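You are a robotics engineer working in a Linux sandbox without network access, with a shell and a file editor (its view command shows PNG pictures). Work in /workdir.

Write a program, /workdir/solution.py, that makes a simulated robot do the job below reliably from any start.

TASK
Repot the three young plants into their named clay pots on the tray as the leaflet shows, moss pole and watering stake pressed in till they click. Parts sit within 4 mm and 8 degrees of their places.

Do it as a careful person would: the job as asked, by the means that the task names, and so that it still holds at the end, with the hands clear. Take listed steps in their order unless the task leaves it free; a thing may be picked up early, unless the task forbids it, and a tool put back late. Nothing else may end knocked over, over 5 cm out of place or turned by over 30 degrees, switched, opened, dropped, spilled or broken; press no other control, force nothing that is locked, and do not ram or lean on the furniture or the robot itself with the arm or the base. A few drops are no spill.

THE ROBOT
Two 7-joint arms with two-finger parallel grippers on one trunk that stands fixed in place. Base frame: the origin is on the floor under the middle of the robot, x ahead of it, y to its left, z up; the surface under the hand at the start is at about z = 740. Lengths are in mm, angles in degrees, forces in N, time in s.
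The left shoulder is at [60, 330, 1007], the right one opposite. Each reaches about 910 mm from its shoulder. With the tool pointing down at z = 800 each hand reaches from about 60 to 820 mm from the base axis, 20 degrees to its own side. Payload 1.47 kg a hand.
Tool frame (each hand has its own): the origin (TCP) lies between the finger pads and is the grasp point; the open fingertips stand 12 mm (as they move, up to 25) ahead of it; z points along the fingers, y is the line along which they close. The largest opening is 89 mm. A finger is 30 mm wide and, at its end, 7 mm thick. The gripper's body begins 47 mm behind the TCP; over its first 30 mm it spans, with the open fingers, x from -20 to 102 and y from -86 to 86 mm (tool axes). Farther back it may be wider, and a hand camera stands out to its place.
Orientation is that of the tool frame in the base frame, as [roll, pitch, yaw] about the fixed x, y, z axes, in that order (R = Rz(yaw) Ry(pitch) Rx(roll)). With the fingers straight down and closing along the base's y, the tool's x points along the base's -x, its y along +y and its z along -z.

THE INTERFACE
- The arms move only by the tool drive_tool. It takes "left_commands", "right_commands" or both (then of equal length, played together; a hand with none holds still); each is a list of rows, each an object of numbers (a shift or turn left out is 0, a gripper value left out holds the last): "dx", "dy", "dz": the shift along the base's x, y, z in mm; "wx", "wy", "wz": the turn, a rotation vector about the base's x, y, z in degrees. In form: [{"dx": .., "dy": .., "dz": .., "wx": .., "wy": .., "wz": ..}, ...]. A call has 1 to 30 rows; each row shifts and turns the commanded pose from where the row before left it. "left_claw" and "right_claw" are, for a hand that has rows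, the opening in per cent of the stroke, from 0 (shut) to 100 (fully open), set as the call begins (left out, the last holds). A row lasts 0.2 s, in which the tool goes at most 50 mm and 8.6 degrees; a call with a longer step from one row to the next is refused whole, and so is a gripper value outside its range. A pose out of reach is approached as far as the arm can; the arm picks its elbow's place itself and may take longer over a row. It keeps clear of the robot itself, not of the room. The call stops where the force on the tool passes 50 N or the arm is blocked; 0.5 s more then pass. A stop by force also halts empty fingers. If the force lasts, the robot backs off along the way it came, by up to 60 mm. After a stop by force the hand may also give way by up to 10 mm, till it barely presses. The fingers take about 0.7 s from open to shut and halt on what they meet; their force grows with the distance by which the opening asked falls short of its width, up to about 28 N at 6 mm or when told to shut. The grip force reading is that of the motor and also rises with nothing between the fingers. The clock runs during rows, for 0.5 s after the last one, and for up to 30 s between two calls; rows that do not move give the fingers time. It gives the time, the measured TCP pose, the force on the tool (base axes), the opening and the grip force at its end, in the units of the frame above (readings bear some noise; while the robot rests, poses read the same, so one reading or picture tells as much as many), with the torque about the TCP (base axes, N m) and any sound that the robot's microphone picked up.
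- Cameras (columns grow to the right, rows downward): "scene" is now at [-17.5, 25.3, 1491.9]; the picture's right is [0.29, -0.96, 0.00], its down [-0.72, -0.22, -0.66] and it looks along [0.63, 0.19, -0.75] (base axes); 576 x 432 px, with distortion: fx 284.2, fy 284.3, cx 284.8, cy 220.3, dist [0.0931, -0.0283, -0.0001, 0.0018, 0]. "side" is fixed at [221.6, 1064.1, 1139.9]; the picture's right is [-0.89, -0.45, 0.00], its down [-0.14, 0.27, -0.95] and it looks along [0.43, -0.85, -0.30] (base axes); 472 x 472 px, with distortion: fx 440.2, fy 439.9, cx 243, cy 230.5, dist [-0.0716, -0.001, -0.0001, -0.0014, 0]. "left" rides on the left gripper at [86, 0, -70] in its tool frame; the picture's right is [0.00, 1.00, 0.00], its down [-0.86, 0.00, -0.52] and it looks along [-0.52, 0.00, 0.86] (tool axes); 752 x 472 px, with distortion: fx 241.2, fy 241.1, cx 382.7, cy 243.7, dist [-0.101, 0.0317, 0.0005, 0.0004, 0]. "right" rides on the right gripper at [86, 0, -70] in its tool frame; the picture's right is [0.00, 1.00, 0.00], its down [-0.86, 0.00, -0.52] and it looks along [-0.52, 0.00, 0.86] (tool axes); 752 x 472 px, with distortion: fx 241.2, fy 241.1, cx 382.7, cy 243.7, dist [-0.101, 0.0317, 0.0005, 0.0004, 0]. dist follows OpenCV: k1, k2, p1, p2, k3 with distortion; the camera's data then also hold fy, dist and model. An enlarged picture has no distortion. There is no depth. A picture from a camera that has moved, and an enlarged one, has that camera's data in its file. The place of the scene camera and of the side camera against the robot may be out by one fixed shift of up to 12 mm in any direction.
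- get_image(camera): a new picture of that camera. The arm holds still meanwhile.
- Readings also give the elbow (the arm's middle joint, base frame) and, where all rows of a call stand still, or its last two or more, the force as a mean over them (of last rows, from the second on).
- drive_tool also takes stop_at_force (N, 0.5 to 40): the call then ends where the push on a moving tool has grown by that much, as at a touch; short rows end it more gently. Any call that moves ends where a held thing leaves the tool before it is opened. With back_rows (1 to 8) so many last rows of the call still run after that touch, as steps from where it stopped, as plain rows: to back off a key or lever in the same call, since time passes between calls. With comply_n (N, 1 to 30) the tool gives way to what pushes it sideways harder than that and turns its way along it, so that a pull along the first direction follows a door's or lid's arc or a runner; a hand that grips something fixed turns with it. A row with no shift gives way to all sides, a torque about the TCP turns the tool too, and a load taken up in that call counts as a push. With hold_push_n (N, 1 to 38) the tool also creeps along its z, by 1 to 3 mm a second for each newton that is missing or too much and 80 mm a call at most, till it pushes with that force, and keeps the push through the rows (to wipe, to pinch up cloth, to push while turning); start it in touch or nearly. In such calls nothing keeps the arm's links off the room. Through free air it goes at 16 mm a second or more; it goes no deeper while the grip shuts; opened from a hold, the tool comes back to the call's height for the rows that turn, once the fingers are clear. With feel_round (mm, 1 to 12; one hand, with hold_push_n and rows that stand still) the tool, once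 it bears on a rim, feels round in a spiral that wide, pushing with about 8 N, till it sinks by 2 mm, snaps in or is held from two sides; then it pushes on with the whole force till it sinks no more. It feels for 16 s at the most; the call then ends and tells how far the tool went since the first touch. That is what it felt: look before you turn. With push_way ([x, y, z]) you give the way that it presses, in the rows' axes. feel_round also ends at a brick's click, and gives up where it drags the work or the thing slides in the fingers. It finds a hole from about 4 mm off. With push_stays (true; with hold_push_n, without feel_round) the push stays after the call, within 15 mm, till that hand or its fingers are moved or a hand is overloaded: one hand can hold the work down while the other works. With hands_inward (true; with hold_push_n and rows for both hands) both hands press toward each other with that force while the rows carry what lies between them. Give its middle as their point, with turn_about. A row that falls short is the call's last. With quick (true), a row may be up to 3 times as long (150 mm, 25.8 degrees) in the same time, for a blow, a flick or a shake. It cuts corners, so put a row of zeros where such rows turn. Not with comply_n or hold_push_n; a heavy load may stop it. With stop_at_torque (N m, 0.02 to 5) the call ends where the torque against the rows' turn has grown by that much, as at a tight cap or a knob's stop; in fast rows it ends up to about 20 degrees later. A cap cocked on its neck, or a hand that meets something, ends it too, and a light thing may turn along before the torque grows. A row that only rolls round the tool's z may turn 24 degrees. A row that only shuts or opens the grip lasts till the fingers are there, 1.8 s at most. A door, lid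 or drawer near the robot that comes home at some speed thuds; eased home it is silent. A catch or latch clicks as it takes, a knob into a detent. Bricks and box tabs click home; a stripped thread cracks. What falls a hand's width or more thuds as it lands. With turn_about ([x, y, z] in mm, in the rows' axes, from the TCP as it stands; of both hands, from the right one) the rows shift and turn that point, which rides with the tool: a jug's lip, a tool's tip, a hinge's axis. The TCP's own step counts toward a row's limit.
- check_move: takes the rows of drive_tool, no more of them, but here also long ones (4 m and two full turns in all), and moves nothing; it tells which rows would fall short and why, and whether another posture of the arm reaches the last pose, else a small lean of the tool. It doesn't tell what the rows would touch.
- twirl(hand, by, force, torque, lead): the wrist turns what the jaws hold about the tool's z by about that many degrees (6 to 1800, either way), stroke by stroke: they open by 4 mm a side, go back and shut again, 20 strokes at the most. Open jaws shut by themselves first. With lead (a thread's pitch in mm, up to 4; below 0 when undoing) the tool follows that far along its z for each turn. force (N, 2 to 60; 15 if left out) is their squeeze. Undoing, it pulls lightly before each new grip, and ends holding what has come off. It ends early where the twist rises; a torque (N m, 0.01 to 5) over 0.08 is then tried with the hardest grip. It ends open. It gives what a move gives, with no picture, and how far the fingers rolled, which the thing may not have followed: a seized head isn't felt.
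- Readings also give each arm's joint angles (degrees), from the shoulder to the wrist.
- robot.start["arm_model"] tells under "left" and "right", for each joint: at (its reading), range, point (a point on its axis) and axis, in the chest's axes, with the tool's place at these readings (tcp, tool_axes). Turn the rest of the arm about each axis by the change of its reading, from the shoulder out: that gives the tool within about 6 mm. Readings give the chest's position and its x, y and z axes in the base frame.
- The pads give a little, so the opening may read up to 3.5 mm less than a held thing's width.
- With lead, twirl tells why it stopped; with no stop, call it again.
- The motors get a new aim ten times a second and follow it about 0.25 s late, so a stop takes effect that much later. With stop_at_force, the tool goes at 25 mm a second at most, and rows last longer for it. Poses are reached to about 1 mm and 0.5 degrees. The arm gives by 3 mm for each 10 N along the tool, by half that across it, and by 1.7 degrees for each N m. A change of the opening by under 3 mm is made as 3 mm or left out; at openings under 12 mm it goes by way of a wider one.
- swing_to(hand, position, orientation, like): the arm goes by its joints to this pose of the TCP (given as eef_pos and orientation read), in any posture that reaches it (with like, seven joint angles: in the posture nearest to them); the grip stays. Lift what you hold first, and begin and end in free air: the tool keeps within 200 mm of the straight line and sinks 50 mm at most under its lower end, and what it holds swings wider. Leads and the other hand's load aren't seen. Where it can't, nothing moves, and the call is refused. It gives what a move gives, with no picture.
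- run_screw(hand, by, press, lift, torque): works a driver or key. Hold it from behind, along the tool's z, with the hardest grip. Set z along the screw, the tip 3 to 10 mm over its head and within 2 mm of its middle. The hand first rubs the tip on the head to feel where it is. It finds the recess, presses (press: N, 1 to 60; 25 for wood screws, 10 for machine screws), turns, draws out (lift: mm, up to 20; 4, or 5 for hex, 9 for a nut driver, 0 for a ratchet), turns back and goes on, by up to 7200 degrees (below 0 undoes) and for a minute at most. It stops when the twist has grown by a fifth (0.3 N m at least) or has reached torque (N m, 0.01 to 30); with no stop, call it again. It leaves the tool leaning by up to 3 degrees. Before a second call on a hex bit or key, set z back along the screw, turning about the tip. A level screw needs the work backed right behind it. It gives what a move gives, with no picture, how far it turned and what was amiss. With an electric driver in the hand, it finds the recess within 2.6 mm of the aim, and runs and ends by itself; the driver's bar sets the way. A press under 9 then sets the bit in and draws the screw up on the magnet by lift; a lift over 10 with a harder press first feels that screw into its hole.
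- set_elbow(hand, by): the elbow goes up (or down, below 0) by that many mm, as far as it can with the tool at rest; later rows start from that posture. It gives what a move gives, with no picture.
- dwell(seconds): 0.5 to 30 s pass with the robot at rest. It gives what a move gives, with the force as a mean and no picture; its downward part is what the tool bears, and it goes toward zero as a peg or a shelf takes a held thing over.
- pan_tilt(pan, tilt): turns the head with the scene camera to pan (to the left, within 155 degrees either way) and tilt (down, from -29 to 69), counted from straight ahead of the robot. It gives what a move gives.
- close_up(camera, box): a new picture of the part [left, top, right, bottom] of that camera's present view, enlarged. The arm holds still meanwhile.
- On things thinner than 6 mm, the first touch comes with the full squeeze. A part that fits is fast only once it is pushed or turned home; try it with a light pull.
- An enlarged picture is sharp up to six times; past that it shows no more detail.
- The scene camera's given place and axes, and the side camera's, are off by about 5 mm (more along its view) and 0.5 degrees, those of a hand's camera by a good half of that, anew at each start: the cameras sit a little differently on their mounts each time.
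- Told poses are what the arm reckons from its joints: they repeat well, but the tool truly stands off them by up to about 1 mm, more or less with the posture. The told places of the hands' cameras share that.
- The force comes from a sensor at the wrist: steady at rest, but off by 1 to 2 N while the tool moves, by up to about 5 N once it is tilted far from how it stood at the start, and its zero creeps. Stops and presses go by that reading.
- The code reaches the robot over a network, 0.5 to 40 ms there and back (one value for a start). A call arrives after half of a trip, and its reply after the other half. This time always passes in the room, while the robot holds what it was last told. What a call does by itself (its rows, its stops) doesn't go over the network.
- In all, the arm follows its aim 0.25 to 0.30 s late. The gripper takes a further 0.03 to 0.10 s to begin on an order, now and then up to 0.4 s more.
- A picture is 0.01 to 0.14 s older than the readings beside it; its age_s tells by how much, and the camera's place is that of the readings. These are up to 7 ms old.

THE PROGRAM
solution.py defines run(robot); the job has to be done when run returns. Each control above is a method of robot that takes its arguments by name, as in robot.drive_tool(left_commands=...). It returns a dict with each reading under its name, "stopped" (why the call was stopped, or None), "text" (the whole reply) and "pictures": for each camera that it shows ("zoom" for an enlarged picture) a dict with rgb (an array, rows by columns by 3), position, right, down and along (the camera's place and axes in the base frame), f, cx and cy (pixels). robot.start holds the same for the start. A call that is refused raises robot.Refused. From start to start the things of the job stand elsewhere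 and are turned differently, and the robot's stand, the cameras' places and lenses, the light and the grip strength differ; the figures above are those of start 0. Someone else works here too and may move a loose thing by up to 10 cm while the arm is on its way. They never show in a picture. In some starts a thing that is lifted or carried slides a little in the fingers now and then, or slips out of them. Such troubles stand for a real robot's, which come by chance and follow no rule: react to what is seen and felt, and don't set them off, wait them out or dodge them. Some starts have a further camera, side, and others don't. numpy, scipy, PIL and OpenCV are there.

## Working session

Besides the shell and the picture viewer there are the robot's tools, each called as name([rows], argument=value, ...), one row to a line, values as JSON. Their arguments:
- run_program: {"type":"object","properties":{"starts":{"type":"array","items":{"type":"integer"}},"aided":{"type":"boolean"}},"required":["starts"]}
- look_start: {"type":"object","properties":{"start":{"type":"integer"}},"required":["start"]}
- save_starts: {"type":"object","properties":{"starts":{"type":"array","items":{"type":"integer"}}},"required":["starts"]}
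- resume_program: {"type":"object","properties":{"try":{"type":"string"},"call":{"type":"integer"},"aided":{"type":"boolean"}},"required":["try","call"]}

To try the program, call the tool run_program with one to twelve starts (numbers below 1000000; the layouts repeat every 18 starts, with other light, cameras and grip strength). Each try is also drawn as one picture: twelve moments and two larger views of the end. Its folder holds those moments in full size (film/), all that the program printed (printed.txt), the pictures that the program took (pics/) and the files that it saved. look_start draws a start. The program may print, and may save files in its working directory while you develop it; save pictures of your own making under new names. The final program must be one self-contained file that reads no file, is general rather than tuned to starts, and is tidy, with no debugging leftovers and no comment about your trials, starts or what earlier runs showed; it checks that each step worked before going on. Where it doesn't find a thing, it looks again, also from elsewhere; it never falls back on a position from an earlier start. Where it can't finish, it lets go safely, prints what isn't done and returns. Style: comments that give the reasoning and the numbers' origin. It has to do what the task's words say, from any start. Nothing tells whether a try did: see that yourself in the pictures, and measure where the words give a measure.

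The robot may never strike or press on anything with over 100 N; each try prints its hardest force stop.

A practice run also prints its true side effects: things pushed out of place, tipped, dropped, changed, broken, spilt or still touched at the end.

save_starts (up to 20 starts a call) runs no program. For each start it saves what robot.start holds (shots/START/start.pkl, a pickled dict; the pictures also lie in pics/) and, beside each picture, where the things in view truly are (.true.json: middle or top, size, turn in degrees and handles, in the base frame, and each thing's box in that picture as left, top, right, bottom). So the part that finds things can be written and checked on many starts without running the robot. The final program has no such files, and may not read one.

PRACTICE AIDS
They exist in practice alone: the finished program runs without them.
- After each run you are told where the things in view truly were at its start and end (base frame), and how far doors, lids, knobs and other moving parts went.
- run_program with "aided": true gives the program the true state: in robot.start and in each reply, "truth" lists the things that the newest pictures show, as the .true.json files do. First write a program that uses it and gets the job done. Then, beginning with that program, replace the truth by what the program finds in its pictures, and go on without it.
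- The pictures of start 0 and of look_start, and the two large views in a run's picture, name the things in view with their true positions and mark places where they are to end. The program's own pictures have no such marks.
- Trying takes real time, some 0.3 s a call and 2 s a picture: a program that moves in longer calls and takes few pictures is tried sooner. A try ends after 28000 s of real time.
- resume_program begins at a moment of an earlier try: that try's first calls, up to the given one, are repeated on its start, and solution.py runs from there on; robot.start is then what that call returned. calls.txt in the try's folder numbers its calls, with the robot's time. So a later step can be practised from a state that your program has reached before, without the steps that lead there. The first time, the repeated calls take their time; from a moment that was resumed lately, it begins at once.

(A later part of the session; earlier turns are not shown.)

run_program(starts=[78,79,80,81,82,83,84,85,86,87,88,89])

```text
start 78: the program ran to its end; ended at 1017 s after 516 calls; force stops 0; side effects: none; picture: runs/044_start78/film.png
truly, at the start (base frame, mm): windowsill tray middle [708.0, 133.0, 750.0], turned -90.0 degrees; terracotta windowsill pot middle [708.0, 437.0, 790.0], turned 170.0 degrees; drain disc middle [379.0, 15.0, 755.0], turned -104.0 degrees; young monstera middle [682.0, -172.0, 861.0], turned 6.0 degrees; cream windowsill pot middle [439.0, 461.0, 790.0], turned 96.0 degrees; drain disc middle [557.0, 98.0, 755.0], turned 175.0 degrees; young money tree middle [568.0, -186.0, 856.0], turned 6.0 degrees; slate windowsill pot middle [523.0, 264.0, 790.0], turned 46.0 degrees; drain disc middle [860.0, -30.0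, 755.0], turned 93.0 degrees; young elephant ear middle [453.0, -197.0, 872.0], turned 6.0 degrees; moss pole middle [586.0, -40.0, 857.0], turned -99.0 degrees; watering stake middle [527.0, -31.0, 808.0], turned -99.0 degrees; cane block middle [556.0, -36.0, 759.0], turned -99.0 degrees; nursery pack middle [567.0, -176.0, 777.0], turned -84.0 degrees
truly, at the end (base frame, mm): windowsill tray middle [708.0, 133.0, 750.0], turned -90.0 degrees; terracotta windowsill pot middle [708.0, 268.0, 794.0], turned 107.0 degrees; drain disc middle [708.0, 134.0, 764.0], turned -93.0 degrees; young monstera middle [701.0, 271.0, 869.0], turned -89.0 degrees; cream windowsill pot middle [709.0, 135.0, 794.0], turned 93.0 degrees; drain disc middle [711.0, 266.0, 764.0], turned -166.0 degrees; young money tree middle [699.0, 135.0, 865.0], turned -91.0 degrees; slate windowsill pot middle [708.0, 0.0, 794.0], turned 92.0 degrees; drain disc middle [709.0, -1.0, 764.0], turned 83.0 degrees; young elephant ear middle [712.0, -9.0, 881.0], turned 20.0 degrees; moss pole middle [732.0, 271.0, 908.0], turned -89.0 degrees; watering stake middle [701.0, 20.0, 859.0], turned -68.0 degrees
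truly, parts that move: brown carton right wall turns from 90 (shut) to 0 (open) degrees: 2 at the start, 2 to 2 on the way, 2 at the end; brown carton right bottom flap turns from 90 (shut) to 0 (open) degrees: -0 at the start, -0 to -0 on the way, -0 at the end
Looking again, as no free way to carry the drain disc for the slate pot.
Looking again, as the monstera slid down in the fingers.
Looking again, as the monstera slid down in the fingers.
All three plants are repotted.

start 79: the program ran to its end; ended at 771 s after 399 calls; force stops 0; side effects: none; picture: runs/044_start79/film.png
truly, at the start (base frame, mm): windowsill tray middle [729.0, 95.0, 750.0], turned -91.0 degrees; terracotta windowsill pot middle [722.0, 425.0, 790.0], turned 166.0 degrees; drain disc middle [593.0, 136.0, 755.0], turned -7.0 degrees; young monstera middle [831.0, -211.0, 861.0], turned 13.0 degrees; cream windowsill pot middle [599.0, 571.0, 790.0], turned 5.0 degrees; drain disc middle [599.0, 456.0, 755.0], turned -111.0 degrees; young money tree middle [720.0, -239.0, 856.0], turned 13.0 degrees; slate windowsill pot middle [493.0, 253.0, 790.0], turned 94.0 degrees; drain disc middle [552.0, 41.0, 755.0], turned -136.0 degrees; young elephant ear middle [608.0, -264.0, 872.0], turned 13.0 degrees; moss pole middle [542.0, -58.0, 857.0], turned -86.0 degrees; watering stake middle [482.0, -63.0, 808.0], turned -86.0 degrees; cane block middle [512.0, -60.0, 759.0], turned -86.0 degrees; nursery pack middle [718.0, -229.0, 777.0], turned -77.0 degrees; cedar slat middle [525.0, -515.0, 750.0], turned -88.0 degrees; cedar slat middle [577.0, -519.0, 750.0], turned -91.0 degrees
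truly, at the end (base frame, mm): windowsill tray middle [729.0, 95.0, 750.0], turned -91.0 degrees; terracotta windowsill pot middle [732.0, 230.0, 794.0], turned 89.0 degrees; drain disc middle [730.0, 93.0, 764.0], turned -2.0 degrees; young monstera middle [722.0, 231.0, 869.0], turned -89.0 degrees; cream windowsill pot middle [729.0, 93.0, 794.0], turned -94.0 degrees; drain disc middle [731.0, 230.0, 764.0], turned -123.0 degrees; young money tree middle [719.0, 94.0, 865.0], turned -94.0 degrees; slate windowsill pot middle [726.0, -42.0, 794.0], turned 88.0 degrees; drain disc middle [725.0, -41.0, 764.0], turned -152.0 degrees; young elephant ear middle [728.0, -50.0, 881.0], turned 19.0 degrees; moss pole middle [753.0, 231.0, 908.0], turned -58.0 degrees; watering stake middle [718.0, -21.0, 859.0], turned -66.0 degrees
Looking again, as the money tree did not come along as it was taken.
All three plants are repotted.

start 80: the program ran to its end; ended at 649 s after 345 calls; force stops 0; side effects: none; picture: runs/044_start80/film.png
truly, at the start (base frame, mm): windowsill tray middle [739.0, 149.0, 750.0], turned -90.0 degrees; terracotta windowsill pot middle [722.0, 512.0, 790.0], turned 61.0 degrees; drain disc middle [604.0, 173.0, 755.0], turned -25.0 degrees; young monstera middle [826.0, -283.0, 861.0], turned -20.0 degrees; cream windowsill pot middle [490.0, 503.0, 790.0], turned -81.0 degrees; drain disc middle [589.0, 83.0, 755.0], turned -105.0 degrees; young money tree middle [718.0, -245.0, 856.0], turned -20.0 degrees; slate windowsill pot middle [505.0, 326.0, 790.0], turned -87.0 degrees; drain disc middle [459.0, 84.0, 755.0], turned 105.0 degrees; young elephant ear middle [610.0, -205.0, 872.0], turned -20.0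 degrees; moss pole middle [617.0, -48.0, 857.0], turned -67.0 degrees; watering stake middle [562.0, -72.0, 808.0], turned -67.0 degrees; cane block middle [590.0, -60.0, 759.0], turned -67.0 degrees; nursery pack middle [722.0, -236.0, 777.0], turned -110.0 degrees; cedar slat middle [525.0, -515.0, 750.0], turned -88.0 degrees
truly, at the end (base frame, mm): windowsill tray middle [739.0, 149.0, 750.0], turned -90.0 degrees; terracotta windowsill pot middle [739.0, 284.0, 794.0], turned 90.0 degrees; drain disc middle [739.0, 283.0, 764.0], turned -31.0 degrees; young monstera middle [729.0, 283.0, 869.0], turned -89.0 degrees; cream windowsill pot middle [739.0, 150.0, 794.0], turned -88.0 degrees; drain disc middle [740.0, 15.0, 764.0], turned -97.0 degrees; young money tree middle [730.0, 149.0, 865.0], turned -90.0 degrees; slate windowsill pot middle [739.0, 15.0, 794.0], turned -89.0 degrees; drain disc middle [741.0, 151.0, 764.0], turned 118.0 degrees; young elephant ear middle [744.0, 7.0, 881.0], turned 15.0 degrees; moss pole middle [760.0, 283.0, 908.0], turned -60.0 degrees; watering stake middle [737.0, 37.0, 859.0], turned -51.0 degrees
All three plants are repotted.

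start 81: the program ran to its end; ended at 1018 s after 508 calls; force stops 0; side effects: none; picture: runs/044_start81/film.png
truly, at the start (base frame, mm): windowsill tray middle [724.0, 155.0, 750.0], turned -93.0 degrees; terracotta windowsill pot middle [716.0, 461.0, 790.0], turned -151.0 degrees; drain disc middle [601.0, 242.0, 755.0], turned -174.0 degrees; young monstera middle [728.0, -213.0, 861.0], turned -4.0 degrees; cream windowsill pot middle [521.0, 527.0, 790.0], turned -29.0 degrees; drain disc middle [437.0, 154.0, 755.0], turned -81.0 degrees; young money tree middle [614.0, -206.0, 856.0], turned -4.0 degrees; slate windowsill pot middle [519.0, 352.0, 790.0], turned 170.0 degrees; drain disc middle [581.0, 76.0, 755.0], turned 45.0 degrees; young elephant ear middle [499.0, -197.0, 872.0], turned -4.0 degrees; moss pole middle [579.0, -48.0, 857.0], turned -62.0 degrees; watering stake middle [526.0, -76.0, 808.0], turned -62.0 degrees; nursery pack middle [614.0, -196.0, 777.0], turned -94.0 degrees; cane block middle [552.0, -62.0, 759.0], turned -62.0 degrees; cedar slat middle [525.0, -515.0, 750.0], turned -88.0 degrees
truly, at the end (base frame, mm): windowsill tray middle [724.0, 155.0, 750.0], turned -93.0 degrees; terracotta windowsill pot middle [732.0, 290.0, 794.0], turned -94.0 degrees; drain disc middle [732.0, 291.0, 764.0], turned 175.0 degrees; young monstera middle [721.0, 290.0, 869.0], turned -93.0 degrees; cream windowsill pot middle [724.0, 156.0, 794.0], turned -94.0 degrees; drain disc middle [725.0, 156.0, 764.0], turned -93.0 degrees; young money tree middle [715.0, 156.0, 865.0], turned -93.0 degrees; slate windowsill pot middle [717.0, 21.0, 794.0], turned 90.0 degrees; drain disc middle [717.0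, 22.0, 764.0], turned 58.0 degrees; young elephant ear middle [719.0, 12.0, 881.0], turned 17.0 degrees; moss pole middle [751.0, 288.0, 908.0], turned -78.0 degrees; watering stake middle [710.0, 41.0, 859.0], turned -24.0 degrees
Looking again, as the fingers met something on their way to the slate pot.
Looking again, as the monstera slid down in the fingers.
Looking again, as no free way to carry the monstera.
All three plants are repotted.

start 82: the program ran to its end; ended at 1159 s after 555 calls; force stops 0; side effects: none; picture: runs/044_start82/film.png
truly, at the start (base frame, mm): windowsill tray middle [720.0, 230.0, 750.0], turned -90.0 degrees; terracotta windowsill pot middle [686.0, 597.0, 790.0], turned -163.0 degrees; drain disc middle [378.0, 94.0, 755.0], turned 63.0 degrees; young monstera middle [819.0, -67.0, 861.0], turned 1.0 degrees; cream windowsill pot middle [454.0, 592.0, 790.0], turned -64.0 degrees; drain disc middle [611.0, 211.0, 755.0], turned -171.0 degrees; young money tree middle [704.0, -70.0, 856.0], turned 1.0 degrees; slate windowsill pot middle [479.0, 304.0, 790.0], turned -84.0 degrees; drain disc middle [491.0, 165.0, 755.0], turned 123.0 degrees; young elephant ear middle [589.0, -71.0, 872.0], turned 1.0 degrees; moss pole middle [591.0, 46.0, 857.0], turned -89.0 degrees; watering stake middle [531.0, 44.0, 808.0], turned -89.0 degrees; cane block middle [561.0, 45.0, 759.0], turned -89.0 degrees; nursery pack middle [704.0, -60.0, 777.0], turned -89.0 degrees; cedar slat middle [525.0, -415.0, 750.0], turned -88.0 degrees; cedar slat middle [577.0, -419.0, 750.0], turned -91.0 degrees
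truly, at the end (base frame, mm): windowsill tray middle [720.0, 230.0, 750.0], turned -90.0 degrees; terracotta windowsill pot middle [720.0, 365.0, 794.0], turned -92.0 degrees; drain disc middle [720.0, 95.0, 764.0], turned 30.0 degrees; young monstera middle [711.0, 367.0, 869.0], turned -89.0 degrees; cream windowsill pot middle [721.0, 230.0, 794.0], turned -83.0 degrees; drain disc middle [721.0, 365.0, 764.0], turned -179.0 degrees; young money tree middle [711.0, 228.0, 865.0], turned -91.0 degrees; slate windowsill pot middle [719.0, 95.0, 794.0], turned -86.0 degrees; drain disc middle [721.0, 232.0, 764.0], turned 117.0 degrees; young elephant ear middle [723.0, 87.0, 881.0], turned 20.0 degrees; moss pole middle [742.0, 367.0, 908.0], turned -74.0 degrees; watering stake middle [713.0, 116.0, 859.0], turned -55.0 degrees
Looking again, as the cream pot is not where it was.
Looking again, as the money tree is not where it was.
Looking again, as the fingers met something on their way to the money tree.
Looking again, as the money tree is not where it was.
Looking again, as the money tree did not come along as it was taken.
Looking again, as the monstera slid down in the fingers.
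All three plants are repotted.

start 83: the program ran to its end; ended at 782 s after 414 calls; force stops 0; side effects: none; picture: runs/044_start83/film.png
truly, at the start (base frame, mm): windowsill tray middle [732.0, 73.0, 750.0], turned 88.0 degrees; terracotta windowsill pot middle [654.0, 481.0, 790.0], turned 93.0 degrees; drain disc middle [665.0, 359.0, 755.0], turned 169.0 degrees; young monstera middle [791.0, -233.0, 861.0], turned -4.0 degrees; cream windowsill pot middle [508.0, 479.0, 790.0], turned -5.0 degrees; drain disc middle [484.0, 162.0, 755.0], turned 140.0 degrees; young money tree middle [677.0, -226.0, 856.0], turned -4.0 degrees; slate windowsill pot middle [553.0, 331.0, 790.0], turned -171.0 degrees; drain disc middle [513.0, 64.0, 755.0], turned 62.0 degrees; young elephant ear middle [562.0, -216.0, 872.0], turned -4.0 degrees; moss pole middle [571.0, -90.0, 857.0], turned -76.0 degrees; watering stake middle [513.0, -104.0, 808.0], turned -76.0 degrees; cane block middle [542.0, -97.0, 759.0], turned -76.0 degrees; nursery pack middle [678.0, -216.0, 777.0], turned -94.0 degrees; cedar slat middle [525.0, -515.0, 750.0], turned -88.0 degrees; cedar slat middle [577.0, -519.0, 750.0], turned -91.0 degrees
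truly, at the end (base frame, mm): windowsill tray middle [732.0, 73.0, 750.0], turned 88.0 degrees; terracotta windowsill pot middle [737.0, 208.0, 794.0], turned 86.0 degrees; drain disc middle [738.0, 205.0, 764.0], turned 178.0 degrees; young monstera middle [728.0, 209.0, 869.0], turned -90.0 degrees; cream windowsill pot middle [732.0, 72.0, 794.0], turned -95.0 degrees; drain disc middle [730.0, 71.0, 764.0], turned 146.0 degrees; young money tree middle [723.0, 72.0, 865.0], turned -88.0 degrees; slate windowsill pot middle [727.0, -62.0, 794.0], turned 85.0 degrees; drain disc middle [726.0, -61.0, 764.0], turned 60.0 degrees; young elephant ear middle [730.0, -70.0, 881.0], turned 19.0 degrees; moss pole middle [759.0, 209.0, 908.0], turned -45.0 degrees; watering stake middle [720.0, -41.0, 859.0], turned -86.0 degrees
All three plants are repotted.

start 84: the program ran to its end; ended at 684 s after 350 calls; force stops 0; side effects: none; picture: runs/044_start84/film.png
truly, at the start (base frame, mm): windowsill tray middle [716.0, 187.0, 750.0], turned -87.0 degrees; terracotta windowsill pot middle [729.0, 558.0, 790.0], turned 3.0 degrees; drain disc middle [463.0, 223.0, 755.0], turned -141.0 degrees; young monstera middle [748.0, -114.0, 861.0], turned 8.0 degrees; cream windowsill pot middle [533.0, 644.0, 790.0], turned 117.0 degrees; drain disc middle [573.0, 132.0, 755.0], turned 23.0 degrees; young money tree middle [634.0, -131.0, 856.0], turned 8.0 degrees; slate windowsill pot middle [515.0, 463.0, 790.0], turned -36.0 degrees; drain disc middle [470.0, 329.0, 755.0], turned 152.0 degrees; young elephant ear middle [520.0, -145.0, 872.0], turned 8.0 degrees; moss pole middle [564.0, 4.0, 857.0], turned -104.0 degrees; watering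 stake middle [506.0, 19.0, 808.0], turned -104.0 degrees; cane block middle [535.0, 11.0, 759.0], turned -104.0 degrees; nursery pack middle [633.0, -121.0, 777.0], turned -82.0 degrees; cedar slat middle [525.0, -415.0, 750.0], turned -88.0 degrees; cedar slat middle [577.0, -419.0, 750.0], turned -91.0 degrees
truly, at the end (base frame, mm): windowsill tray middle [716.0, 187.0, 750.0], turned -87.0 degrees; terracotta windowsill pot middle [708.0, 322.0, 794.0], turned -88.0 degrees; drain disc middle [717.0, 187.0, 764.0], turned -148.0 degrees; young monstera middle [699.0, 323.0, 869.0], turned -86.0 degrees; cream windowsill pot middle [715.0, 187.0, 794.0], turned 94.0 degrees; drain disc middle [723.0, 53.0, 764.0], turned 31.0 degrees; young money tree middle [705.0, 186.0, 865.0], turned -87.0 degrees; slate windowsill pot middle [722.0, 51.0, 794.0], turned -86.0 degrees; drain disc middle [708.0, 320.0, 764.0], turned 154.0 degrees; young elephant ear middle [727.0, 43.0, 881.0], turned 23.0 degrees; moss pole middle [730.0, 325.0, 908.0], turned -102.0 degrees; watering stake middle [715.0, 72.0, 859.0], turned -67.0 degrees
All three plants are repotted.

start 85: the program ran to its end; ended at 719 s after 371 calls; force stops 0; side effects: none; picture: runs/044_start85/film.png
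truly, at the start (base frame, mm): windowsill tray middle [722.0, 142.0, 750.0], turned -95.0 degrees; terracotta windowsill pot middle [721.0, 513.0, 790.0], turned 69.0 degrees; drain disc middle [499.0, 163.0, 755.0], turned -152.0 degrees; young monstera middle [776.0, -184.0, 861.0], turned -2.0 degrees; cream windowsill pot middle [559.0, 529.0, 790.0], turned 73.0 degrees; drain disc middle [427.0, -78.0, 755.0], turned -130.0 degrees; young money tree middle [661.0, -182.0, 856.0], turned -2.0 degrees; slate windowsill pot middle [543.0, 307.0, 790.0], turned 2.0 degrees; drain disc middle [514.0, 54.0, 755.0], turned -175.0 degrees; young elephant ear middle [546.0, -178.0, 872.0], turned -2.0 degrees; moss pole middle [595.0, -62.0, 857.0], turned -90.0 degrees; watering stake middle [535.0, -62.0, 808.0], turned -90.0 degrees; cane block middle [565.0, -62.0, 759.0], turned -90.0 degrees; nursery pack middle [662.0, -172.0, 777.0], turned -92.0 degrees; cedar slat middle [525.0, -515.0, 750.0], turned -88.0 degrees; cedar slat middle [577.0, -519.0, 750.0], turned -91.0 degrees
truly, at the end (base frame, mm): windowsill tray middle [722.0, 141.0, 750.0], turned -95.0 degrees; terracotta windowsill pot middle [735.0, 275.0, 794.0], turned 84.0 degrees; drain disc middle [733.0, 274.0, 764.0], turned -159.0 degrees; young monstera middle [725.0, 277.0, 869.0], turned -95.0 degrees; cream windowsill pot middle [722.0, 142.0, 794.0], turned 87.0 degrees; drain disc middle [710.0, 6.0, 764.0], turned -124.0 degrees; young money tree middle [712.0, 143.0, 865.0], turned -95.0 degrees; slate windowsill pot middle [710.0, 5.0, 794.0], turned -99.0 degrees; drain disc middle [722.0, 141.0, 764.0], turned 175.0 degrees; young elephant ear middle [714.0, -2.0, 881.0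], turned 15.0 degrees; moss pole middle [755.0, 273.0, 908.0], turned -64.0 degrees; watering stake middle [706.0, 27.0, 859.0], turned -60.0 degrees
All three plants are repotted.

start 86: the program ran to its end; ended at 881 s after 433 calls; force stops 0; side effects: none; picture: runs/044_start86/film.png
truly, at the start (base frame, mm): windowsill tray middle [732.0, 227.0, 750.0], turned -94.0 degrees; terracotta windowsill pot middle [732.0, 550.0, 790.0], turned 111.0 degrees; drain disc middle [560.0, 333.0, 755.0], turned 58.0 degrees; young monstera middle [776.0, -90.0, 861.0], turned 20.0 degrees; cream windowsill pot middle [532.0, 650.0, 790.0], turned 7.0 degrees; drain disc middle [572.0, 142.0, 755.0], turned -51.0 degrees; young money tree middle [669.0, -130.0, 856.0], turned 20.0 degrees; slate windowsill pot middle [511.0, 481.0, 790.0], turned 98.0 degrees; drain disc middle [421.0, 128.0, 755.0], turned 77.0 degrees; young elephant ear middle [560.0, -167.0, 872.0], turned 20.0 degrees; moss pole middle [572.0, 45.0, 857.0], turned -89.0 degrees; watering stake middle [512.0, 44.0, 808.0], turned -89.0 degrees; cedar slat middle [525.0, -415.0, 750.0], turned -88.0 degrees; cane block middle [542.0, 44.0, 759.0], turned -89.0 degrees; nursery pack middle [665.0, -120.0, 777.0], turned -70.0 degrees; cedar slat middle [577.0, -419.0, 750.0], turned -91.0 degrees
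truly, at the end (base frame, mm): windowsill tray middle [732.0, 227.0, 750.0], turned -94.0 degrees; terracotta windowsill pot middle [740.0, 362.0, 794.0], turned 87.0 degrees; drain disc middle [741.0, 360.0, 764.0], turned 55.0 degrees; young monstera middle [734.0, 361.0, 869.0], turned -91.0 degrees; cream windowsill pot middle [731.0, 226.0, 794.0], turned -94.0 degrees; drain disc middle [732.0, 226.0, 764.0], turned -62.0 degrees; young money tree middle [723.0, 229.0, 865.0], turned -93.0 degrees; slate windowsill pot middle [723.0, 92.0, 794.0], turned 86.0 degrees; drain disc middle [724.0, 95.0, 764.0], turned 54.0 degrees; young elephant ear middle [727.0, 84.0, 881.0], turned 16.0 degrees; moss pole middle [765.0, 361.0, 908.0], turned -61.0 degrees; watering stake middle [719.0, 113.0, 859.0], turned -58.0 degrees
Looking again, as the moss pole does not sit in its place.
Looking again, as the monstera is not where it was.
All three plants are repotted.

start 87: the program ran to its end; ended at 709 s after 369 calls; force stops 0; side effects: none; picture: runs/044_start87/film.png
truly, at the start (base frame, mm): windowsill tray middle [720.0, 230.0, 750.0], turned -90.0 degrees; terracotta windowsill pot middle [724.0, 608.0, 790.0], turned -55.0 degrees; drain disc middle [491.0, 215.0, 755.0], turned 172.0 degrees; young monstera middle [812.0, -173.0, 861.0], turned -25.0 degrees; cream windowsill pot middle [514.0, 606.0, 790.0], turned 111.0 degrees; drain disc middle [522.0, 125.0, 755.0], turned -153.0 degrees; young money tree middle [707.0, -126.0, 856.0], turned -25.0 degrees; slate windowsill pot middle [467.0, 405.0, 790.0], turned 114.0 degrees; drain disc middle [592.0, 268.0, 755.0], turned 55.0 degrees; young elephant ear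 middle [603.0, -76.0, 872.0], turned -25.0 degrees; moss pole middle [599.0, 41.0, 857.0], turned -90.0 degrees; watering stake middle [539.0, 41.0, 808.0], turned -90.0 degrees; cane block middle [569.0, 41.0, 759.0], turned -90.0 degrees; cedar slat middle [525.0, -415.0, 750.0], turned -88.0 degrees; nursery pack middle [711.0, -117.0, 777.0], turned -115.0 degrees; cedar slat middle [577.0, -419.0, 750.0], turned -91.0 degrees
truly, at the end (base frame, mm): windowsill tray middle [720.0, 230.0, 750.0], turned -90.0 degrees; terracotta windowsill pot middle [720.0, 366.0, 794.0], turned -90.0 degrees; drain disc middle [722.0, 230.0, 764.0], turned -179.0 degrees; young monstera middle [710.0, 367.0, 869.0], turned -88.0 degrees; cream windowsill pot middle [720.0, 229.0, 794.0], turned 90.0 degrees; drain disc middle [721.0, 98.0, 764.0], turned -153.0 degrees; young money tree middle [710.0, 231.0, 865.0], turned -91.0 degrees; slate windowsill pot middle [719.0, 95.0, 794.0], turned 92.0 degrees; drain disc middle [719.0, 367.0, 764.0], turned 59.0 degrees; young elephant ear middle [722.0, 87.0, 881.0], turned 20.0 degrees; moss pole middle [740.0, 368.0, 908.0], turned -75.0 degrees; watering stake middle [711.0, 116.0, 859.0], turned -54.0 degrees
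All three plants are repotted.

start 88: the program ran to its end; ended at 648 s after 335 calls; force stops 0; side effects: none; picture: runs/044_start88/film.png
truly, at the start (base frame, mm): windowsill tray middle [726.0, 90.0, 750.0], turned -89.0 degrees; terracotta windowsill pot middle [712.0, 486.0, 790.0], turned 12.0 degrees; drain disc middle [442.0, 64.0, 755.0], turned -173.0 degrees; young monstera middle [768.0, -219.0, 861.0], turned 10.0 degrees; cream windowsill pot middle [451.0, 443.0, 790.0], turned -90.0 degrees; drain disc middle [573.0, 159.0, 755.0], turned 122.0 degrees; young money tree middle [656.0, -240.0, 856.0], turned 10.0 degrees; slate windowsill pot middle [479.0, 304.0, 790.0], turned -171.0 degrees; drain disc middle [586.0, 24.0, 755.0], turned 148.0 degrees; young elephant ear middle [542.0, -258.0, 872.0], turned 10.0 degrees; moss pole middle [595.0, -112.0, 857.0], turned -90.0 degrees; watering stake middle [535.0, -112.0, 808.0], turned -90.0 degrees; nursery pack middle [654.0, -230.0, 777.0], turned -80.0 degrees; cane block middle [565.0, -112.0, 759.0], turned -90.0 degrees; cedar slat middle [525.0, -565.0, 750.0], turned -88.0 degrees; cedar slat middle [577.0, -569.0, 750.0], turned -91.0 degrees
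truly, at the end (base frame, mm): windowsill tray middle [726.0, 90.0, 750.0], turned -89.0 degrees; terracotta windowsill pot middle [724.0, 225.0, 794.0], turned -90.0 degrees; drain disc middle [726.0, 89.0, 764.0], turned -179.0 degrees; young monstera middle [716.0, 225.0, 869.0], turned -89.0 degrees; cream windowsill pot middle [725.0, 89.0, 794.0], turned -85.0 degrees; drain disc middle [726.0, 225.0, 764.0], turned 118.0 degrees; young money tree middle [717.0, 91.0, 865.0], turned -89.0 degrees; slate windowsill pot middle [728.0, -46.0, 794.0], turned -91.0 degrees; drain disc middle [725.0, -46.0, 764.0], turned 151.0 degrees; young elephant ear middle [731.0, -53.0, 881.0], turned 24.0 degrees; moss pole middle [747.0, 226.0, 908.0], turned -74.0 degrees; watering stake middle [718.0, -25.0, 859.0], turned -114.0 degrees
All three plants are repotted.

start 89: the program ran to its end; ended at 702 s after 366 calls; force stops 0; side effects: none; picture: runs/044_start89/film.png
truly, at the start (base frame, mm): windowsill tray middle [732.0, 56.0, 750.0], turned 87.0 degrees; terracotta windowsill pot middle [727.0, 422.0, 790.0], turned 140.0 degrees; drain disc middle [488.0, 181.0, 755.0], turned -66.0 degrees; young monstera middle [744.0, -233.0, 861.0], turned -1.0 degrees; cream windowsill pot middle [512.0, 498.0, 790.0], turned -20.0 degrees; drain disc middle [570.0, 147.0, 755.0], turned 92.0 degrees; young money tree middle [629.0, -232.0, 856.0], turned -1.0 degrees; slate windowsill pot middle [501.0, 331.0, 790.0], turned -64.0 degrees; drain disc middle [437.0, -80.0, 755.0], turned -44.0 degrees; young elephant ear middle [514.0, -229.0, 872.0], turned -1.0 degrees; moss pole middle [498.0, 22.0, 857.0], turned -110.0 degrees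; watering stake middle [442.0, 42.0, 808.0], turned -110.0 degrees; cane block middle [470.0, 32.0, 759.0], turned -110.0 degrees; nursery pack middle [629.0, -222.0, 777.0], turned -91.0 degrees; cedar slat middle [525.0, -515.0, 750.0], turned -88.0 degrees; cedar slat middle [577.0, -519.0, 750.0], turned -91.0 degrees
truly, at the end (base frame, mm): windowsill tray middle [732.0, 56.0, 750.0], turned 87.0 degrees; terracotta windowsill pot middle [738.0, 192.0, 794.0], turned 87.0 degrees; drain disc middle [737.0, 189.0, 764.0], turned -65.0 degrees; young monstera middle [729.0, 192.0, 869.0], turned -92.0 degrees; cream windowsill pot middle [731.0, 55.0, 794.0], turned -93.0 degrees; drain disc middle [732.0, 58.0, 764.0], turned 80.0 degrees; young money tree middle [722.0, 56.0, 865.0], turned -92.0 degrees; slate windowsill pot middle [726.0, -77.0, 794.0], turned -97.0 degrees; drain disc middle [726.0, -80.0, 764.0], turned -30.0 degrees; young elephant ear middle [729.0, -88.0, 881.0], turned 17.0 degrees; moss pole middle [760.0, 191.0, 908.0], turned -92.0 degrees; watering stake middle [721.0, -58.0, 859.0], turned -133.0 degrees
All three plants are repotted.
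```

```bash
cd /workdir && ls && ls runs | tail -30 && wc -l src/*.py solution.py && cat build.sh
```

```text
__pycache__
a.png
a10.png
a11.png
a9.png
b.png
ba.py
build.sh
c.png
cal.pkl
calfit.py
canes.pkl
carve.py
carved.pkl
cl.py
collect_tail.py
d.png
data.py
dev.py
discs0.pkl
discs1.pkl
dist.py
e1.py
e10.py
e11.py
e12.py
e13.py
e14.py
e15.py
e2.py
e3.py
e4.py
e5.py
e6.py
e7.py
e8.py
e9.py
ed.py
exp_tail.py
fake.py
fault_tail.py
finals.pkl
grip.py
hist.py
kin0.py
lay.py
lib0.py
lie_028_start1.pkl
lie_028_start28.pkl
lie_029_start30.pkl
lie_029_start32.pkl
lie_tail.py
load0.pkl
load1.pkl
log_tail.py
m0.png
m1.png
m2.png
marg.py
marg10.py
marg11.py
marg12.py
marg13.py
marg2.py
marg3.py
marg4.py
marg5.py
marg6.py
marg7.py
marg8.py
marg9.py
marg9b.py
mont.py
moves.py
near0.pkl
near1.pkl
o1
o10.txt
o10a.txt
o10a_old.txt
o10b.txt
o10b_old.txt
o11.txt
o2
o9.txt
old_routes.py
pics
potload0.pkl
potload1.pkl
prof.py
rect.py
rectv.py
runs
sh.py
shots
showc.py
solution.py
src
src_old1
src_old2
src_old3
src_old4
src_old5
src_old6
src_old7
src_old8
start0
summ.py
survey_tail.py
t1.py
t10.py
t11.py
t12.py
t13.py
t14.py
t15.py
t16.py
t17.py
t18.py
t19.py
t2.py
t20.py
t21.py
t22.py
t23.py
t24.py
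t25.py
t26.py
t27.py
t28.py
t29.py
t3.py
t30.py
t31.py
t32.py
t33.py
t34.py
t35.py
t36.py
t37.py
t38.py
t39.py
t4.py
t40.py
t41.py
t42.py
t43.py
t44.py
t45.py
t46.py
t47.py
t48.py
t49.py
t5.py
t50.py
t51.py
t52.py
t53.py
t54.py
t55.py
t56.py
t57.py
t58.py
t59.py
t6.py
t60.py
t61.py
t62.py
t63.py
t64.py
t65.py
t66.py
t67.py
t68.py
t7.py
t8.py
t9.py
t_kin.py
tile.py
tri.py
tri2.py
truth_tail.py
twist_tail.py
041_start61
041_start62
041_start63
041_start64
041_start65
042_start11
043_start66
043_start67
043_start68
043_start69
043_start70
043_start71
043_start72
043_start73
043_start74
043_start75
043_start76
043_start77
044_start78
044_start79
044_start80
044_start81
044_start82
044_start83
044_start84
044_start85
044_start86
044_start87
044_start88
044_start89
   102 src/10_geometry.py
   189 src/20_arm.py
    39 src/30_motion0.py
    56 src/40_camera.py
   147 src/45_fit.py
   354 src/50_things.py
   191 src/60_routes.py
   115 src/65_hands.py
   281 src/70_plans.py
    26 src/72_mount.py
   146 src/74_finding.py
   105 src/76_survey.py
   135 src/78_eyes.py
   394 src/80_job.py
  2241 solution.py
  4521 total
#!/bin/bash
cd /workdir; cat $(ls src/[0-9]*.py | grep -v '0\.py$') "$@" > solution.py; python3 -m py_compile solution.py; wc -l solution.py
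```

```bash
cd /workdir && ls runs/044_start78 runs/044_start78/pics | head -100 && cat runs/044_start78/printed.txt | cut -c1-300 | head -60
```

```text
runs/044_start78:
calls.txt
film
film.png
pics
printed.txt
solution.py

runs/044_start78/pics:
000_left.json
000_left.png
000_right.json
000_right.png
000_scene.json
000_scene.png
000_side.json
000_side.png
007_left.json
007_left.png
011_left.json
011_left.png
016_right.json
016_right.png
020_scene.json
020_scene.png
021_zoom.json
021_zoom.png
022_zoom.json
022_zoom.png
023_zoom.json
023_zoom.png
028_left.json
028_left.png
031_left.json
031_left.png
034_left.json
034_left.png
036_left.json
036_left.png
043_left.json
043_left.png
048_left.json
048_left.png
051_left.json
051_left.png
056_right.json
056_right.png
063_left.json
063_left.png
065_left.json
065_left.png
068_left.json
068_left.png
075_left.json
075_left.png
082_left.json
082_left.png
088_left.json
088_left.png
091_left.json
091_left.png
095_left.json
095_left.png
099_left.json
099_left.png
106_left.json
106_left.png
111_left.json
111_left.png
114_left.json
114_left.png
117_left.json
117_left.png
122_left.json
122_left.png
131_left.json
131_left.png
136_left.json
136_left.png
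138_left.json
138_left.png
142_left.json
142_left.png
148_left.json
148_left.png
154_left.json
154_left.png
160_scene.json
160_scene.png
161_zoom.json
161_zoom.png
162_zoom.json
162_zoom.png
163_zoom.json
163_zoom.png
167_left.json
167_left.png
170_left.json
170_left.png
173_left.json
Looking again, as no free way to carry the drain disc for the slate pot.
Looking again, as the monstera slid down in the fingers.
Looking again, as the monstera slid down in the fingers.
All three plants are repotted.
```

```bash
cd /workdir && cat src/80_job.py
```

```text
# ---------------------------------------------------------------- the job

class Job:
    ROUNDS = 20

    def __init__(self, robot):
        self.robot, self.state = robot, robot.start
        self.hands = [Hand(self, "left", 1), Hand(self, "right", -1)]
        self.bench = Bench()
        # The move under way, the canes that were heard to click, and an entry for each time a plant was turned.
        self.move, self.fast, self.turned = None, set(), []

    # ------------------------------------------------------------ the arms in free air

    def routers(self, hand):
        space = self.bench.space(without=[hand.load])
        return [Router(hand.kinematics, space, hand.balls(), ease) for ease in (0.0, 0.4, 1.0)]

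    def rise(self, hand):
        legs = next((legs for router in self.routers(hand) for legs, _ in router.climbs(hand.angles, hand.tool)), None)
        if legs is None:
            # Even the slimmest margins leave no way, so it is felt for: back along the fingers, then up.
            hand.feel(hand.tool @ pose((0, 0, -30)), 8.0)
            if hand.feel(shifted(hand.tool, (Router.HIGH - hand.tool[2, 3]) * UP), 8.0) or hand.tool[2, 3] < Router.HIGH - 60:
                raise Trouble(f"no free way up for the {hand.name} hand")
        elif legs:
            hand.follow(legs)

    def swing(self, hand, angles):
        self.rise(hand)
        for goals in ([angles], [hand.kinematics.postures(hand.rest)[0], angles]):
            if all(self.try_swings(hand, goal) for goal in goals):
                return
        raise Trouble(f"no free way to swing the {hand.name} arm")

    def try_swings(self, hand, goal):
        start = hand.angles
        if np.abs(start - goal).max() < 1:
            return True
        for stops in self.routers(hand)[0].swings(start, goal):
            try:
                for angles in stops:
                    hand.swing(angles)
                return True
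            except self.robot.Refused:
                if np.abs(start - hand.angles).max() > 1:
                    break
        return False

    def park(self, hand):
        if not hand.at_rest:
            self.swing(hand, hand.kinematics.postures(hand.rest)[0])

    def park_both(self):
        for hand in self.hands:
            self.park(hand)

    def lead(self, hand, angles):
        """Swings an arm to a posture over the bench, with the other out of its way."""
        self.park(self.hands[hand is self.hands[0]])
        self.swing(hand, angles)

    # ------------------------------------------------------------ one move

    def grasp(self, move):
        hand, thing, self.move = move.hand, move.thing, move
        top, legs, _ = move.descent
        self.lead(hand, top)
        hand.gape = move.gape
        hand.follow(legs, **hand.claw(move.gape))
        self.eyes.find(hand, thing, 15)
        move.source = thing.T
        hand.exit, grasp, _ = move.pick_poses()
        hand.settle(hand.exit, 2.0)
        if hand.feel(grasp, 5.0):
            raise Trouble(f"the fingers met something on their way to the {thing.name}")
        # Someone may have moved it while the hand came in.
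        self.eyes.find(hand, thing, 6)
        move.source = thing.T
        hand.settle(move.pick_poses()[1], 1.0)
        hand.set_claw(0)
        if not move.width - 4.5 < hand.opening < move.width + 14:
            raise Trouble(f"the fingers did not close on the {thing.name}")

    def pick(self, move):
        """The first bit of the lift is felt. If the part sticks, slides far or slips out, the hand goes back the way it came."""
        self.grasp(move)
        hand, thing, (_, grasp, lifted), width = move.hand, move.thing, move.pick_poses(), move.hand.opening
        # The jaws have pushed it to their middle.
        hand.hold = shifted(inverse(hand.tool) @ thing.T, (0, -(inverse(hand.tool) @ grasp)[1, 3], 0))
        if isinstance(thing, Pot):
            self.eyes.unread.add(thing)
        stuck = hand.feel(shifted(hand.tool, (thing.guarded + 4) * UP), 14.0)
        # In a sound grip the opening stays within about 1 mm.
        if stuck or abs(hand.opening - width) > 1.5 or self.eyes.has_slid(hand, thing):
            if hand.opening > 1:
                hand.feel(grasp, 3.0, 3.0)
            hand.set_claw(move.gape)
            hand.feel(grasp, 4.0)
            raise Trouble(f"the {thing.name} did not come along as it was taken")
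        hand.load, hand.exit = thing, None
        hand.glide(lifted)

    def carry(self, move):
        hand, (above, seat, _) = move.hand, move.put_poses()
        ways = (router.carry(hand.angles, hand.tool, above, [seat])[0] for router in self.routers(hand))
        legs = next((legs for legs in ways if legs is not None), None)
        if legs is None:
            raise Trouble(f"no free way to carry the {move.thing.name}")
        for leg in legs:
            hand.follow([leg], (32.0, 7.0))

    def aim(self, move):
        """Takes a look, and gives the tool's pose that puts the load on its target. A lean that the load has taken in
        the fingers is made up for as far as there is room for the hand; the pot's cone rights the rest."""
        hand, thing = move.hand, move.thing
        holder, place = self.bench.home(thing) if move.final else (None, None)
        self.eyes.watch(hand, holder)
        target = move.target
        if move.final:
            home = self.bench.home(thing)[1]
            move.target = home @ inverse(place) @ move.target
            # Each part has 2 to 3 mm of play in its holder. That would add up, so half of the holder's error is taken back.
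            target = shifted(move.target, np.clip((self.bench.due(thing) - home)[:3, 3] / 2, -1.7, 1.7))
        plain = shifted(target @ move.grip, (target - target @ move.grip @ hand.hold)[:3, 3])
        seats = Leg(target @ inverse(hand.hold), plain).at([0, 0.5, 1])
        gaps = self.bench.space([thing]).gaps(placed(seats, hand_balls(move.width)))
        return seats[np.argmax(gaps >= min(gaps[-1] - 1, 1))]

    def lower(self, move):
        """Feels the load down into its place; True if it got there. Where it lands on an edge, it is looked at again
        and tried a little aside."""
        hand, thing = move.hand, move.thing
        above, lift = hand.tool, thing.lift_at(move.target)
        blocked = False
        if lift > thing.guarded + 25:
            seat = self.aim(move)
            hand.settle(shifted(seat, lift * UP), 3.0)
            blocked = hand.feel(shifted(seat, thing.guarded * UP), 6.0)
        for aside in () if blocked else (*np.zeros((2, 3)), *ring(4.0, 0, 6), *ring(7.5, 0, 10)):
            seat = shifted(self.aim(move), aside)
            hand.settle(shifted(seat, thing.guarded * UP), 0.7)
            falls = move.final and thing.drop
            if not hand.feel(shifted(seat, (0 if falls else -9) * UP), 4.0, 3.0) and not falls:
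                break
            if hand.tool[2, 3] < seat[2, 3] + thing.entry or move.target[2, 3] < BENCH + 1:
                return True
            hand.glide(shifted(seat, thing.guarded * UP))
        hand.feel(above, 10.0)
        return False

    @staticmethod
    def press(hand):
        """A cane clicks at 11 to 17 N, and the arm gives by about 1 mm a newton. Where the hand sinks without a click,
        the cane slides in the fingers."""
        height = hand.tool[2, 3]
        for force in (18.0, 22.0, 26.0):
            if not hand.clicked and hand.tool[2, 3] > height - 8:
                hand.feel(shifted(hand.tool, -(force + 8) * UP), force, 1.5)

    def thumb(self, hand, cane):
        """Pushes on the cane's top with the lower edge of the shut fingertips, which needs no friction."""
        axes, start = hand.tool[:3, :3], hand.tool
        edge = axes @ (13 * np.clip(-4 * axes[2, 0], -1, 1), 0, tip_reach(0))
        over = pose(cane.at + (cane.length + 12) * UP - edge, axes)
        beside = shifted(start, max(over[2, 3] - start[2, 3], 0) * UP)
        hand.set_claw(0)
        if not (hand.feel(beside, 6.0) or hand.feel(over, 6.0)) and hand.feel(shifted(over, -20 * UP), 4.0, 3.0):
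            self.press(hand)
            hand.glide(over)
        hand.feel(beside, 6.0)

    def let_go(self, move):
        """The way out is planned from the grip as it was taken, so a hand that has slid goes back there, barely open."""
        hand, thing = move.hand, move.thing
        stand = thing.T if is_fallen(thing.T) else upright(*thing.at[:2], move.target[2, 3], yaw_of(thing.T))
        hand.load, thing.T, planned = None, shifted(stand, -thing.drop * move.final * UP), stand @ move.grip
        if norm((planned - hand.tool)[:3, 3]) > 3.5 or norm(turn_between(planned, hand.tool)) > 2:
            hand.set_claw(min(hand.opening + 10, move.release))
            hand.feel(planned, 4.0)
        hand.exit = hand.tool @ pose(move.way_out)
        self.back_out(hand, move.release)

    @staticmethod
    def back_out(hand, gape):
        goal, hand.exit = hand.exit, None
        hand.set_claw(gape)
        if hand.feel(goal, 8.0):
            raise Trouble(f"the {hand.name} hand met something on its way out")

    def put(self, move):
        hand, thing = move.hand, move.thing
        self.carry(move)
        hand.clicked, clicks = False, move.final and isinstance(thing, Cane)
        if not (self.lower(move) or self.lower(move)):
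            raise Trouble(f"the {thing.name} does not go into its place")
        if clicks:
            self.press(hand)
            if hand.clicked:
                self.fast.add(thing)
        self.let_go(move)
        self.eyes.find(hand, thing, 10)
        if clicks and not hand.clicked:
            self.thumb(hand, thing)
            if not hand.clicked:
                raise Trouble(f"the {thing.name} did not click")
            self.fast.add(thing)

    # ------------------------------------------------------------ after trouble

    def put_back(self, move):
        """Where it came from, else on a free spot nearby; failing that, it is lowered gently where it is."""
        hand, thing, planner = move.hand, move.thing, Planner(self.bench, move.thing)
        move.final = False
        for target in [move.source, *planner.spots_nearby()]:
            way_out = planner.access(move.k, target, True)[1]
            if way_out is not None:
                move.target, move.way_out = target, way_out
                try:
                    return self.put(move)
                except Trouble:
                    if hand.load is None or hand.slipped:
                        raise
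        hand.feel(shifted(hand.tool, (BENCH - 5 - thing.at[2]) * UP), 4.0)
        move.target = thing.T
        return self.let_go(move)

    def set_down(self, move):
        """A plant that hangs by a stalk hangs askew. It is lowered onto a free spot till it bears, and then freed at once,
        so that it can right itself."""
        hand, thing = move.hand, move.thing
        move.grip, spots = inverse(hand.hold), Planner(self.bench, thing).spots_nearby()
        for move.target in spots if spots and norm(spots[0][:2, 3] - thing.at[:2]) > 35 else ():
            try:
                self.carry(move)
                break
            except Trouble:
                if hand.load is None:
                    raise
        hand.feel(shifted(hand.tool, (BENCH - 40 - thing.at[2]) * UP), 3.0, 3.0)
        hand.load = None
        hand.set_claw(min(move.release + 15, Hand.STROKE))
        self.state = self.robot.dwell(seconds=1.0)

    def free_hands(self):
        for hand in self.hands:
            if hand.slipped:
                if hand.load is not None:
                    self.set_down(self.move)
                hand.slipped = False
                self.eyes.seek(hand, self.move)
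            elif hand.load is not None:
                self.put_back(self.move)
            elif hand.exit is not None:
                self.back_out(hand, self.move.gape)

    # ------------------------------------------------------------ the steps

    def ready_hands(self):
        """Each hand with the small cost of calling it back from its rest."""
        return [(hand, 0.5 * hand.at_rest) for hand in self.hands]

    def plan(self, thing):
        targets = [self.bench.home(thing)[1] @ upright(0, 0, thing.drop, turn) for turn in thing.turns]
        return Planner(self.bench, thing).choose(self.ready_hands(), targets)

    def bring(self, thing):
        """Takes a part home, if need be by way of stopovers on the bench where the grip is changed."""
        if is_fallen(thing.T):
            self.stand_up(thing)
        moves = []
        for _ in range(5):
            if not (moves and Planner(self.bench, thing).renewed(moves[0])):
                moves = self.plan(thing)
            if not moves:
                raise Trouble(f"no grip found for the {thing.name}")
            move = moves.pop(0)
            self.pick(move)
            self.put(move)
            if move.final:
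                break
        if not self.bench.is_home(thing):
            raise Trouble(f"the {thing.name} does not sit in its place")

    def move_to_spot(self, planner, spots):
        for move in planner.chain(self.ready_hands(), planner.thing.T, spots, 0, np.inf, 20):
            move.final = False
            self.pick(move)
            self.put(move)

    def stand_up(self, plant):
        """Held level by its stub it may swivel under its own weight, so a grip round the root ball is preferred."""
        planner = Planner(self.bench, plant)
        planner.dislike = np.where(np.isfinite(planner.dislike), planner.dislike + 20, 0)
        self.move_to_spot(planner, planner.spots[::2])

    def set_aside(self):
        """A disc that lies so close to the tray that the pots would leave no room for the hand is moved away first."""
        bench = self.bench
        for disc in filter(self.is_open, bench.discs):
            now = [pot.T for pot in bench.pots]
            for pot in bench.pots:
                pot.T = bench.home(pot)[1]
            hemmed_in = not self.plan(disc)
            for pot, T in zip(bench.pots, now):
                pot.T = T
            if hemmed_in:
                planner = Planner(bench, disc)
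                self.move_to_spot(planner, [T for T in planner.spots if T[0, 3] < 600])

    def straighten(self, plant):
        """A cane that goes in a little off turns its plant. The plant is turned back where it stands, by that cane."""
        self.turned.append(plant)
        handle = self.bench.cane_in(plant) or plant
        turn = upright(*plant.at, -self.bench.skew(plant)) @ pose(-plant.at)
        for move in Planner(self.bench, handle).chain(self.ready_hands(), handle.T, [turn @ handle.T], 0, np.inf, 20):
            self.grasp(move)
            move.hand.feel(turn @ move.hand.tool, 8.0, 1.0)
            for thing in {plant, handle}:
                thing.T = turn @ thing.T
            move.hand.exit = move.hand.tool @ pose(move.way_out)
            self.back_out(move.hand, move.release)

    def is_open(self, thing):
        """A plant that took its cane stands sound. It is not taken out again for its yaw, or for what the pictures err by."""
        limits = (15.0, 180.0) if self.bench.cane_in(thing) else ()
        return not self.bench.is_home(thing, *limits) or isinstance(thing, Cane) and thing not in self.fast

    def open_parts(self):
        """What is still to do, in the leaflet's order. The plants go in from the right, which leaves the hands most room."""
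        bench = self.bench
        return [thing for thing in (*bench.pots, *bench.discs, *bench.plants[::-1], *bench.canes) if self.is_open(thing)]

    def place_pots(self):
        """Their labels are read before, and again in the rings, where a pot that has turned in the fingers is set right."""
        bench = self.bench
        self.eyes.read_labels()
        if any(map(self.is_open, bench.pots)):
            self.set_aside()
        for angle in (6.0, 5.0, 6.0):
            for pot, plant in zip(bench.pots, bench.plants):
                if not bench.is_home(pot, angle=angle) and (self.is_open(pot) or self.is_open(plant)):
                    self.bring(pot)
            self.eyes.read_labels()

    def do_steps(self):
        self.place_pots()
        for thing in self.open_parts():
            self.bring(thing)
            # The task allows 4 mm and 8 degrees, of which the measuring takes some.
            if isinstance(thing, Plant) and not self.bench.is_home(thing, 3.5, 5.0):
                self.bring(thing)

    def work(self):
        """Round by round: look at all, then do what is open. Trouble ends a round; the same one thrice ends the work."""
        troubles = []
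        for _ in range(self.ROUNDS):
            try:
                self.free_hands()
                self.eyes.survey()
                if self.open_parts():
                    self.do_steps()
                    continue
                # From overhead a plant's yaw is seen to within 3 degrees.
                askew = [plant for plant in self.bench.plants if abs(self.bench.skew(plant)) > 5 and self.turned.count(plant) < 2]
                if not askew:
                    return
                for plant in askew:
                    self.straighten(plant)
            except (Trouble, self.robot.Refused) as trouble:
                print(f"Looking again, as {trouble}.")
                troubles.append(str(trouble))
                if self.move is not None:
                    self.move.thing.shun(self.move.k)
                if troubles.count(str(trouble)) == 3:
                    return

    def withdraw(self):
        for step in (self.free_hands, *(partial(self.park, hand) for hand in self.hands)):
            try:
                step()
            except (Trouble, self.robot.Refused) as trouble:
                print(f"While withdrawing: {trouble}.")


def run(robot):
    job = Job(robot)
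    job.work()
    job.withdraw()
    left = job.open_parts() or [plant for plant in job.bench.plants if abs(job.bench.skew(plant)) > 8]
    print("Not in place: " + ", ".join(thing.name for thing in left) + "." if left else "All three plants are repotted.")
```

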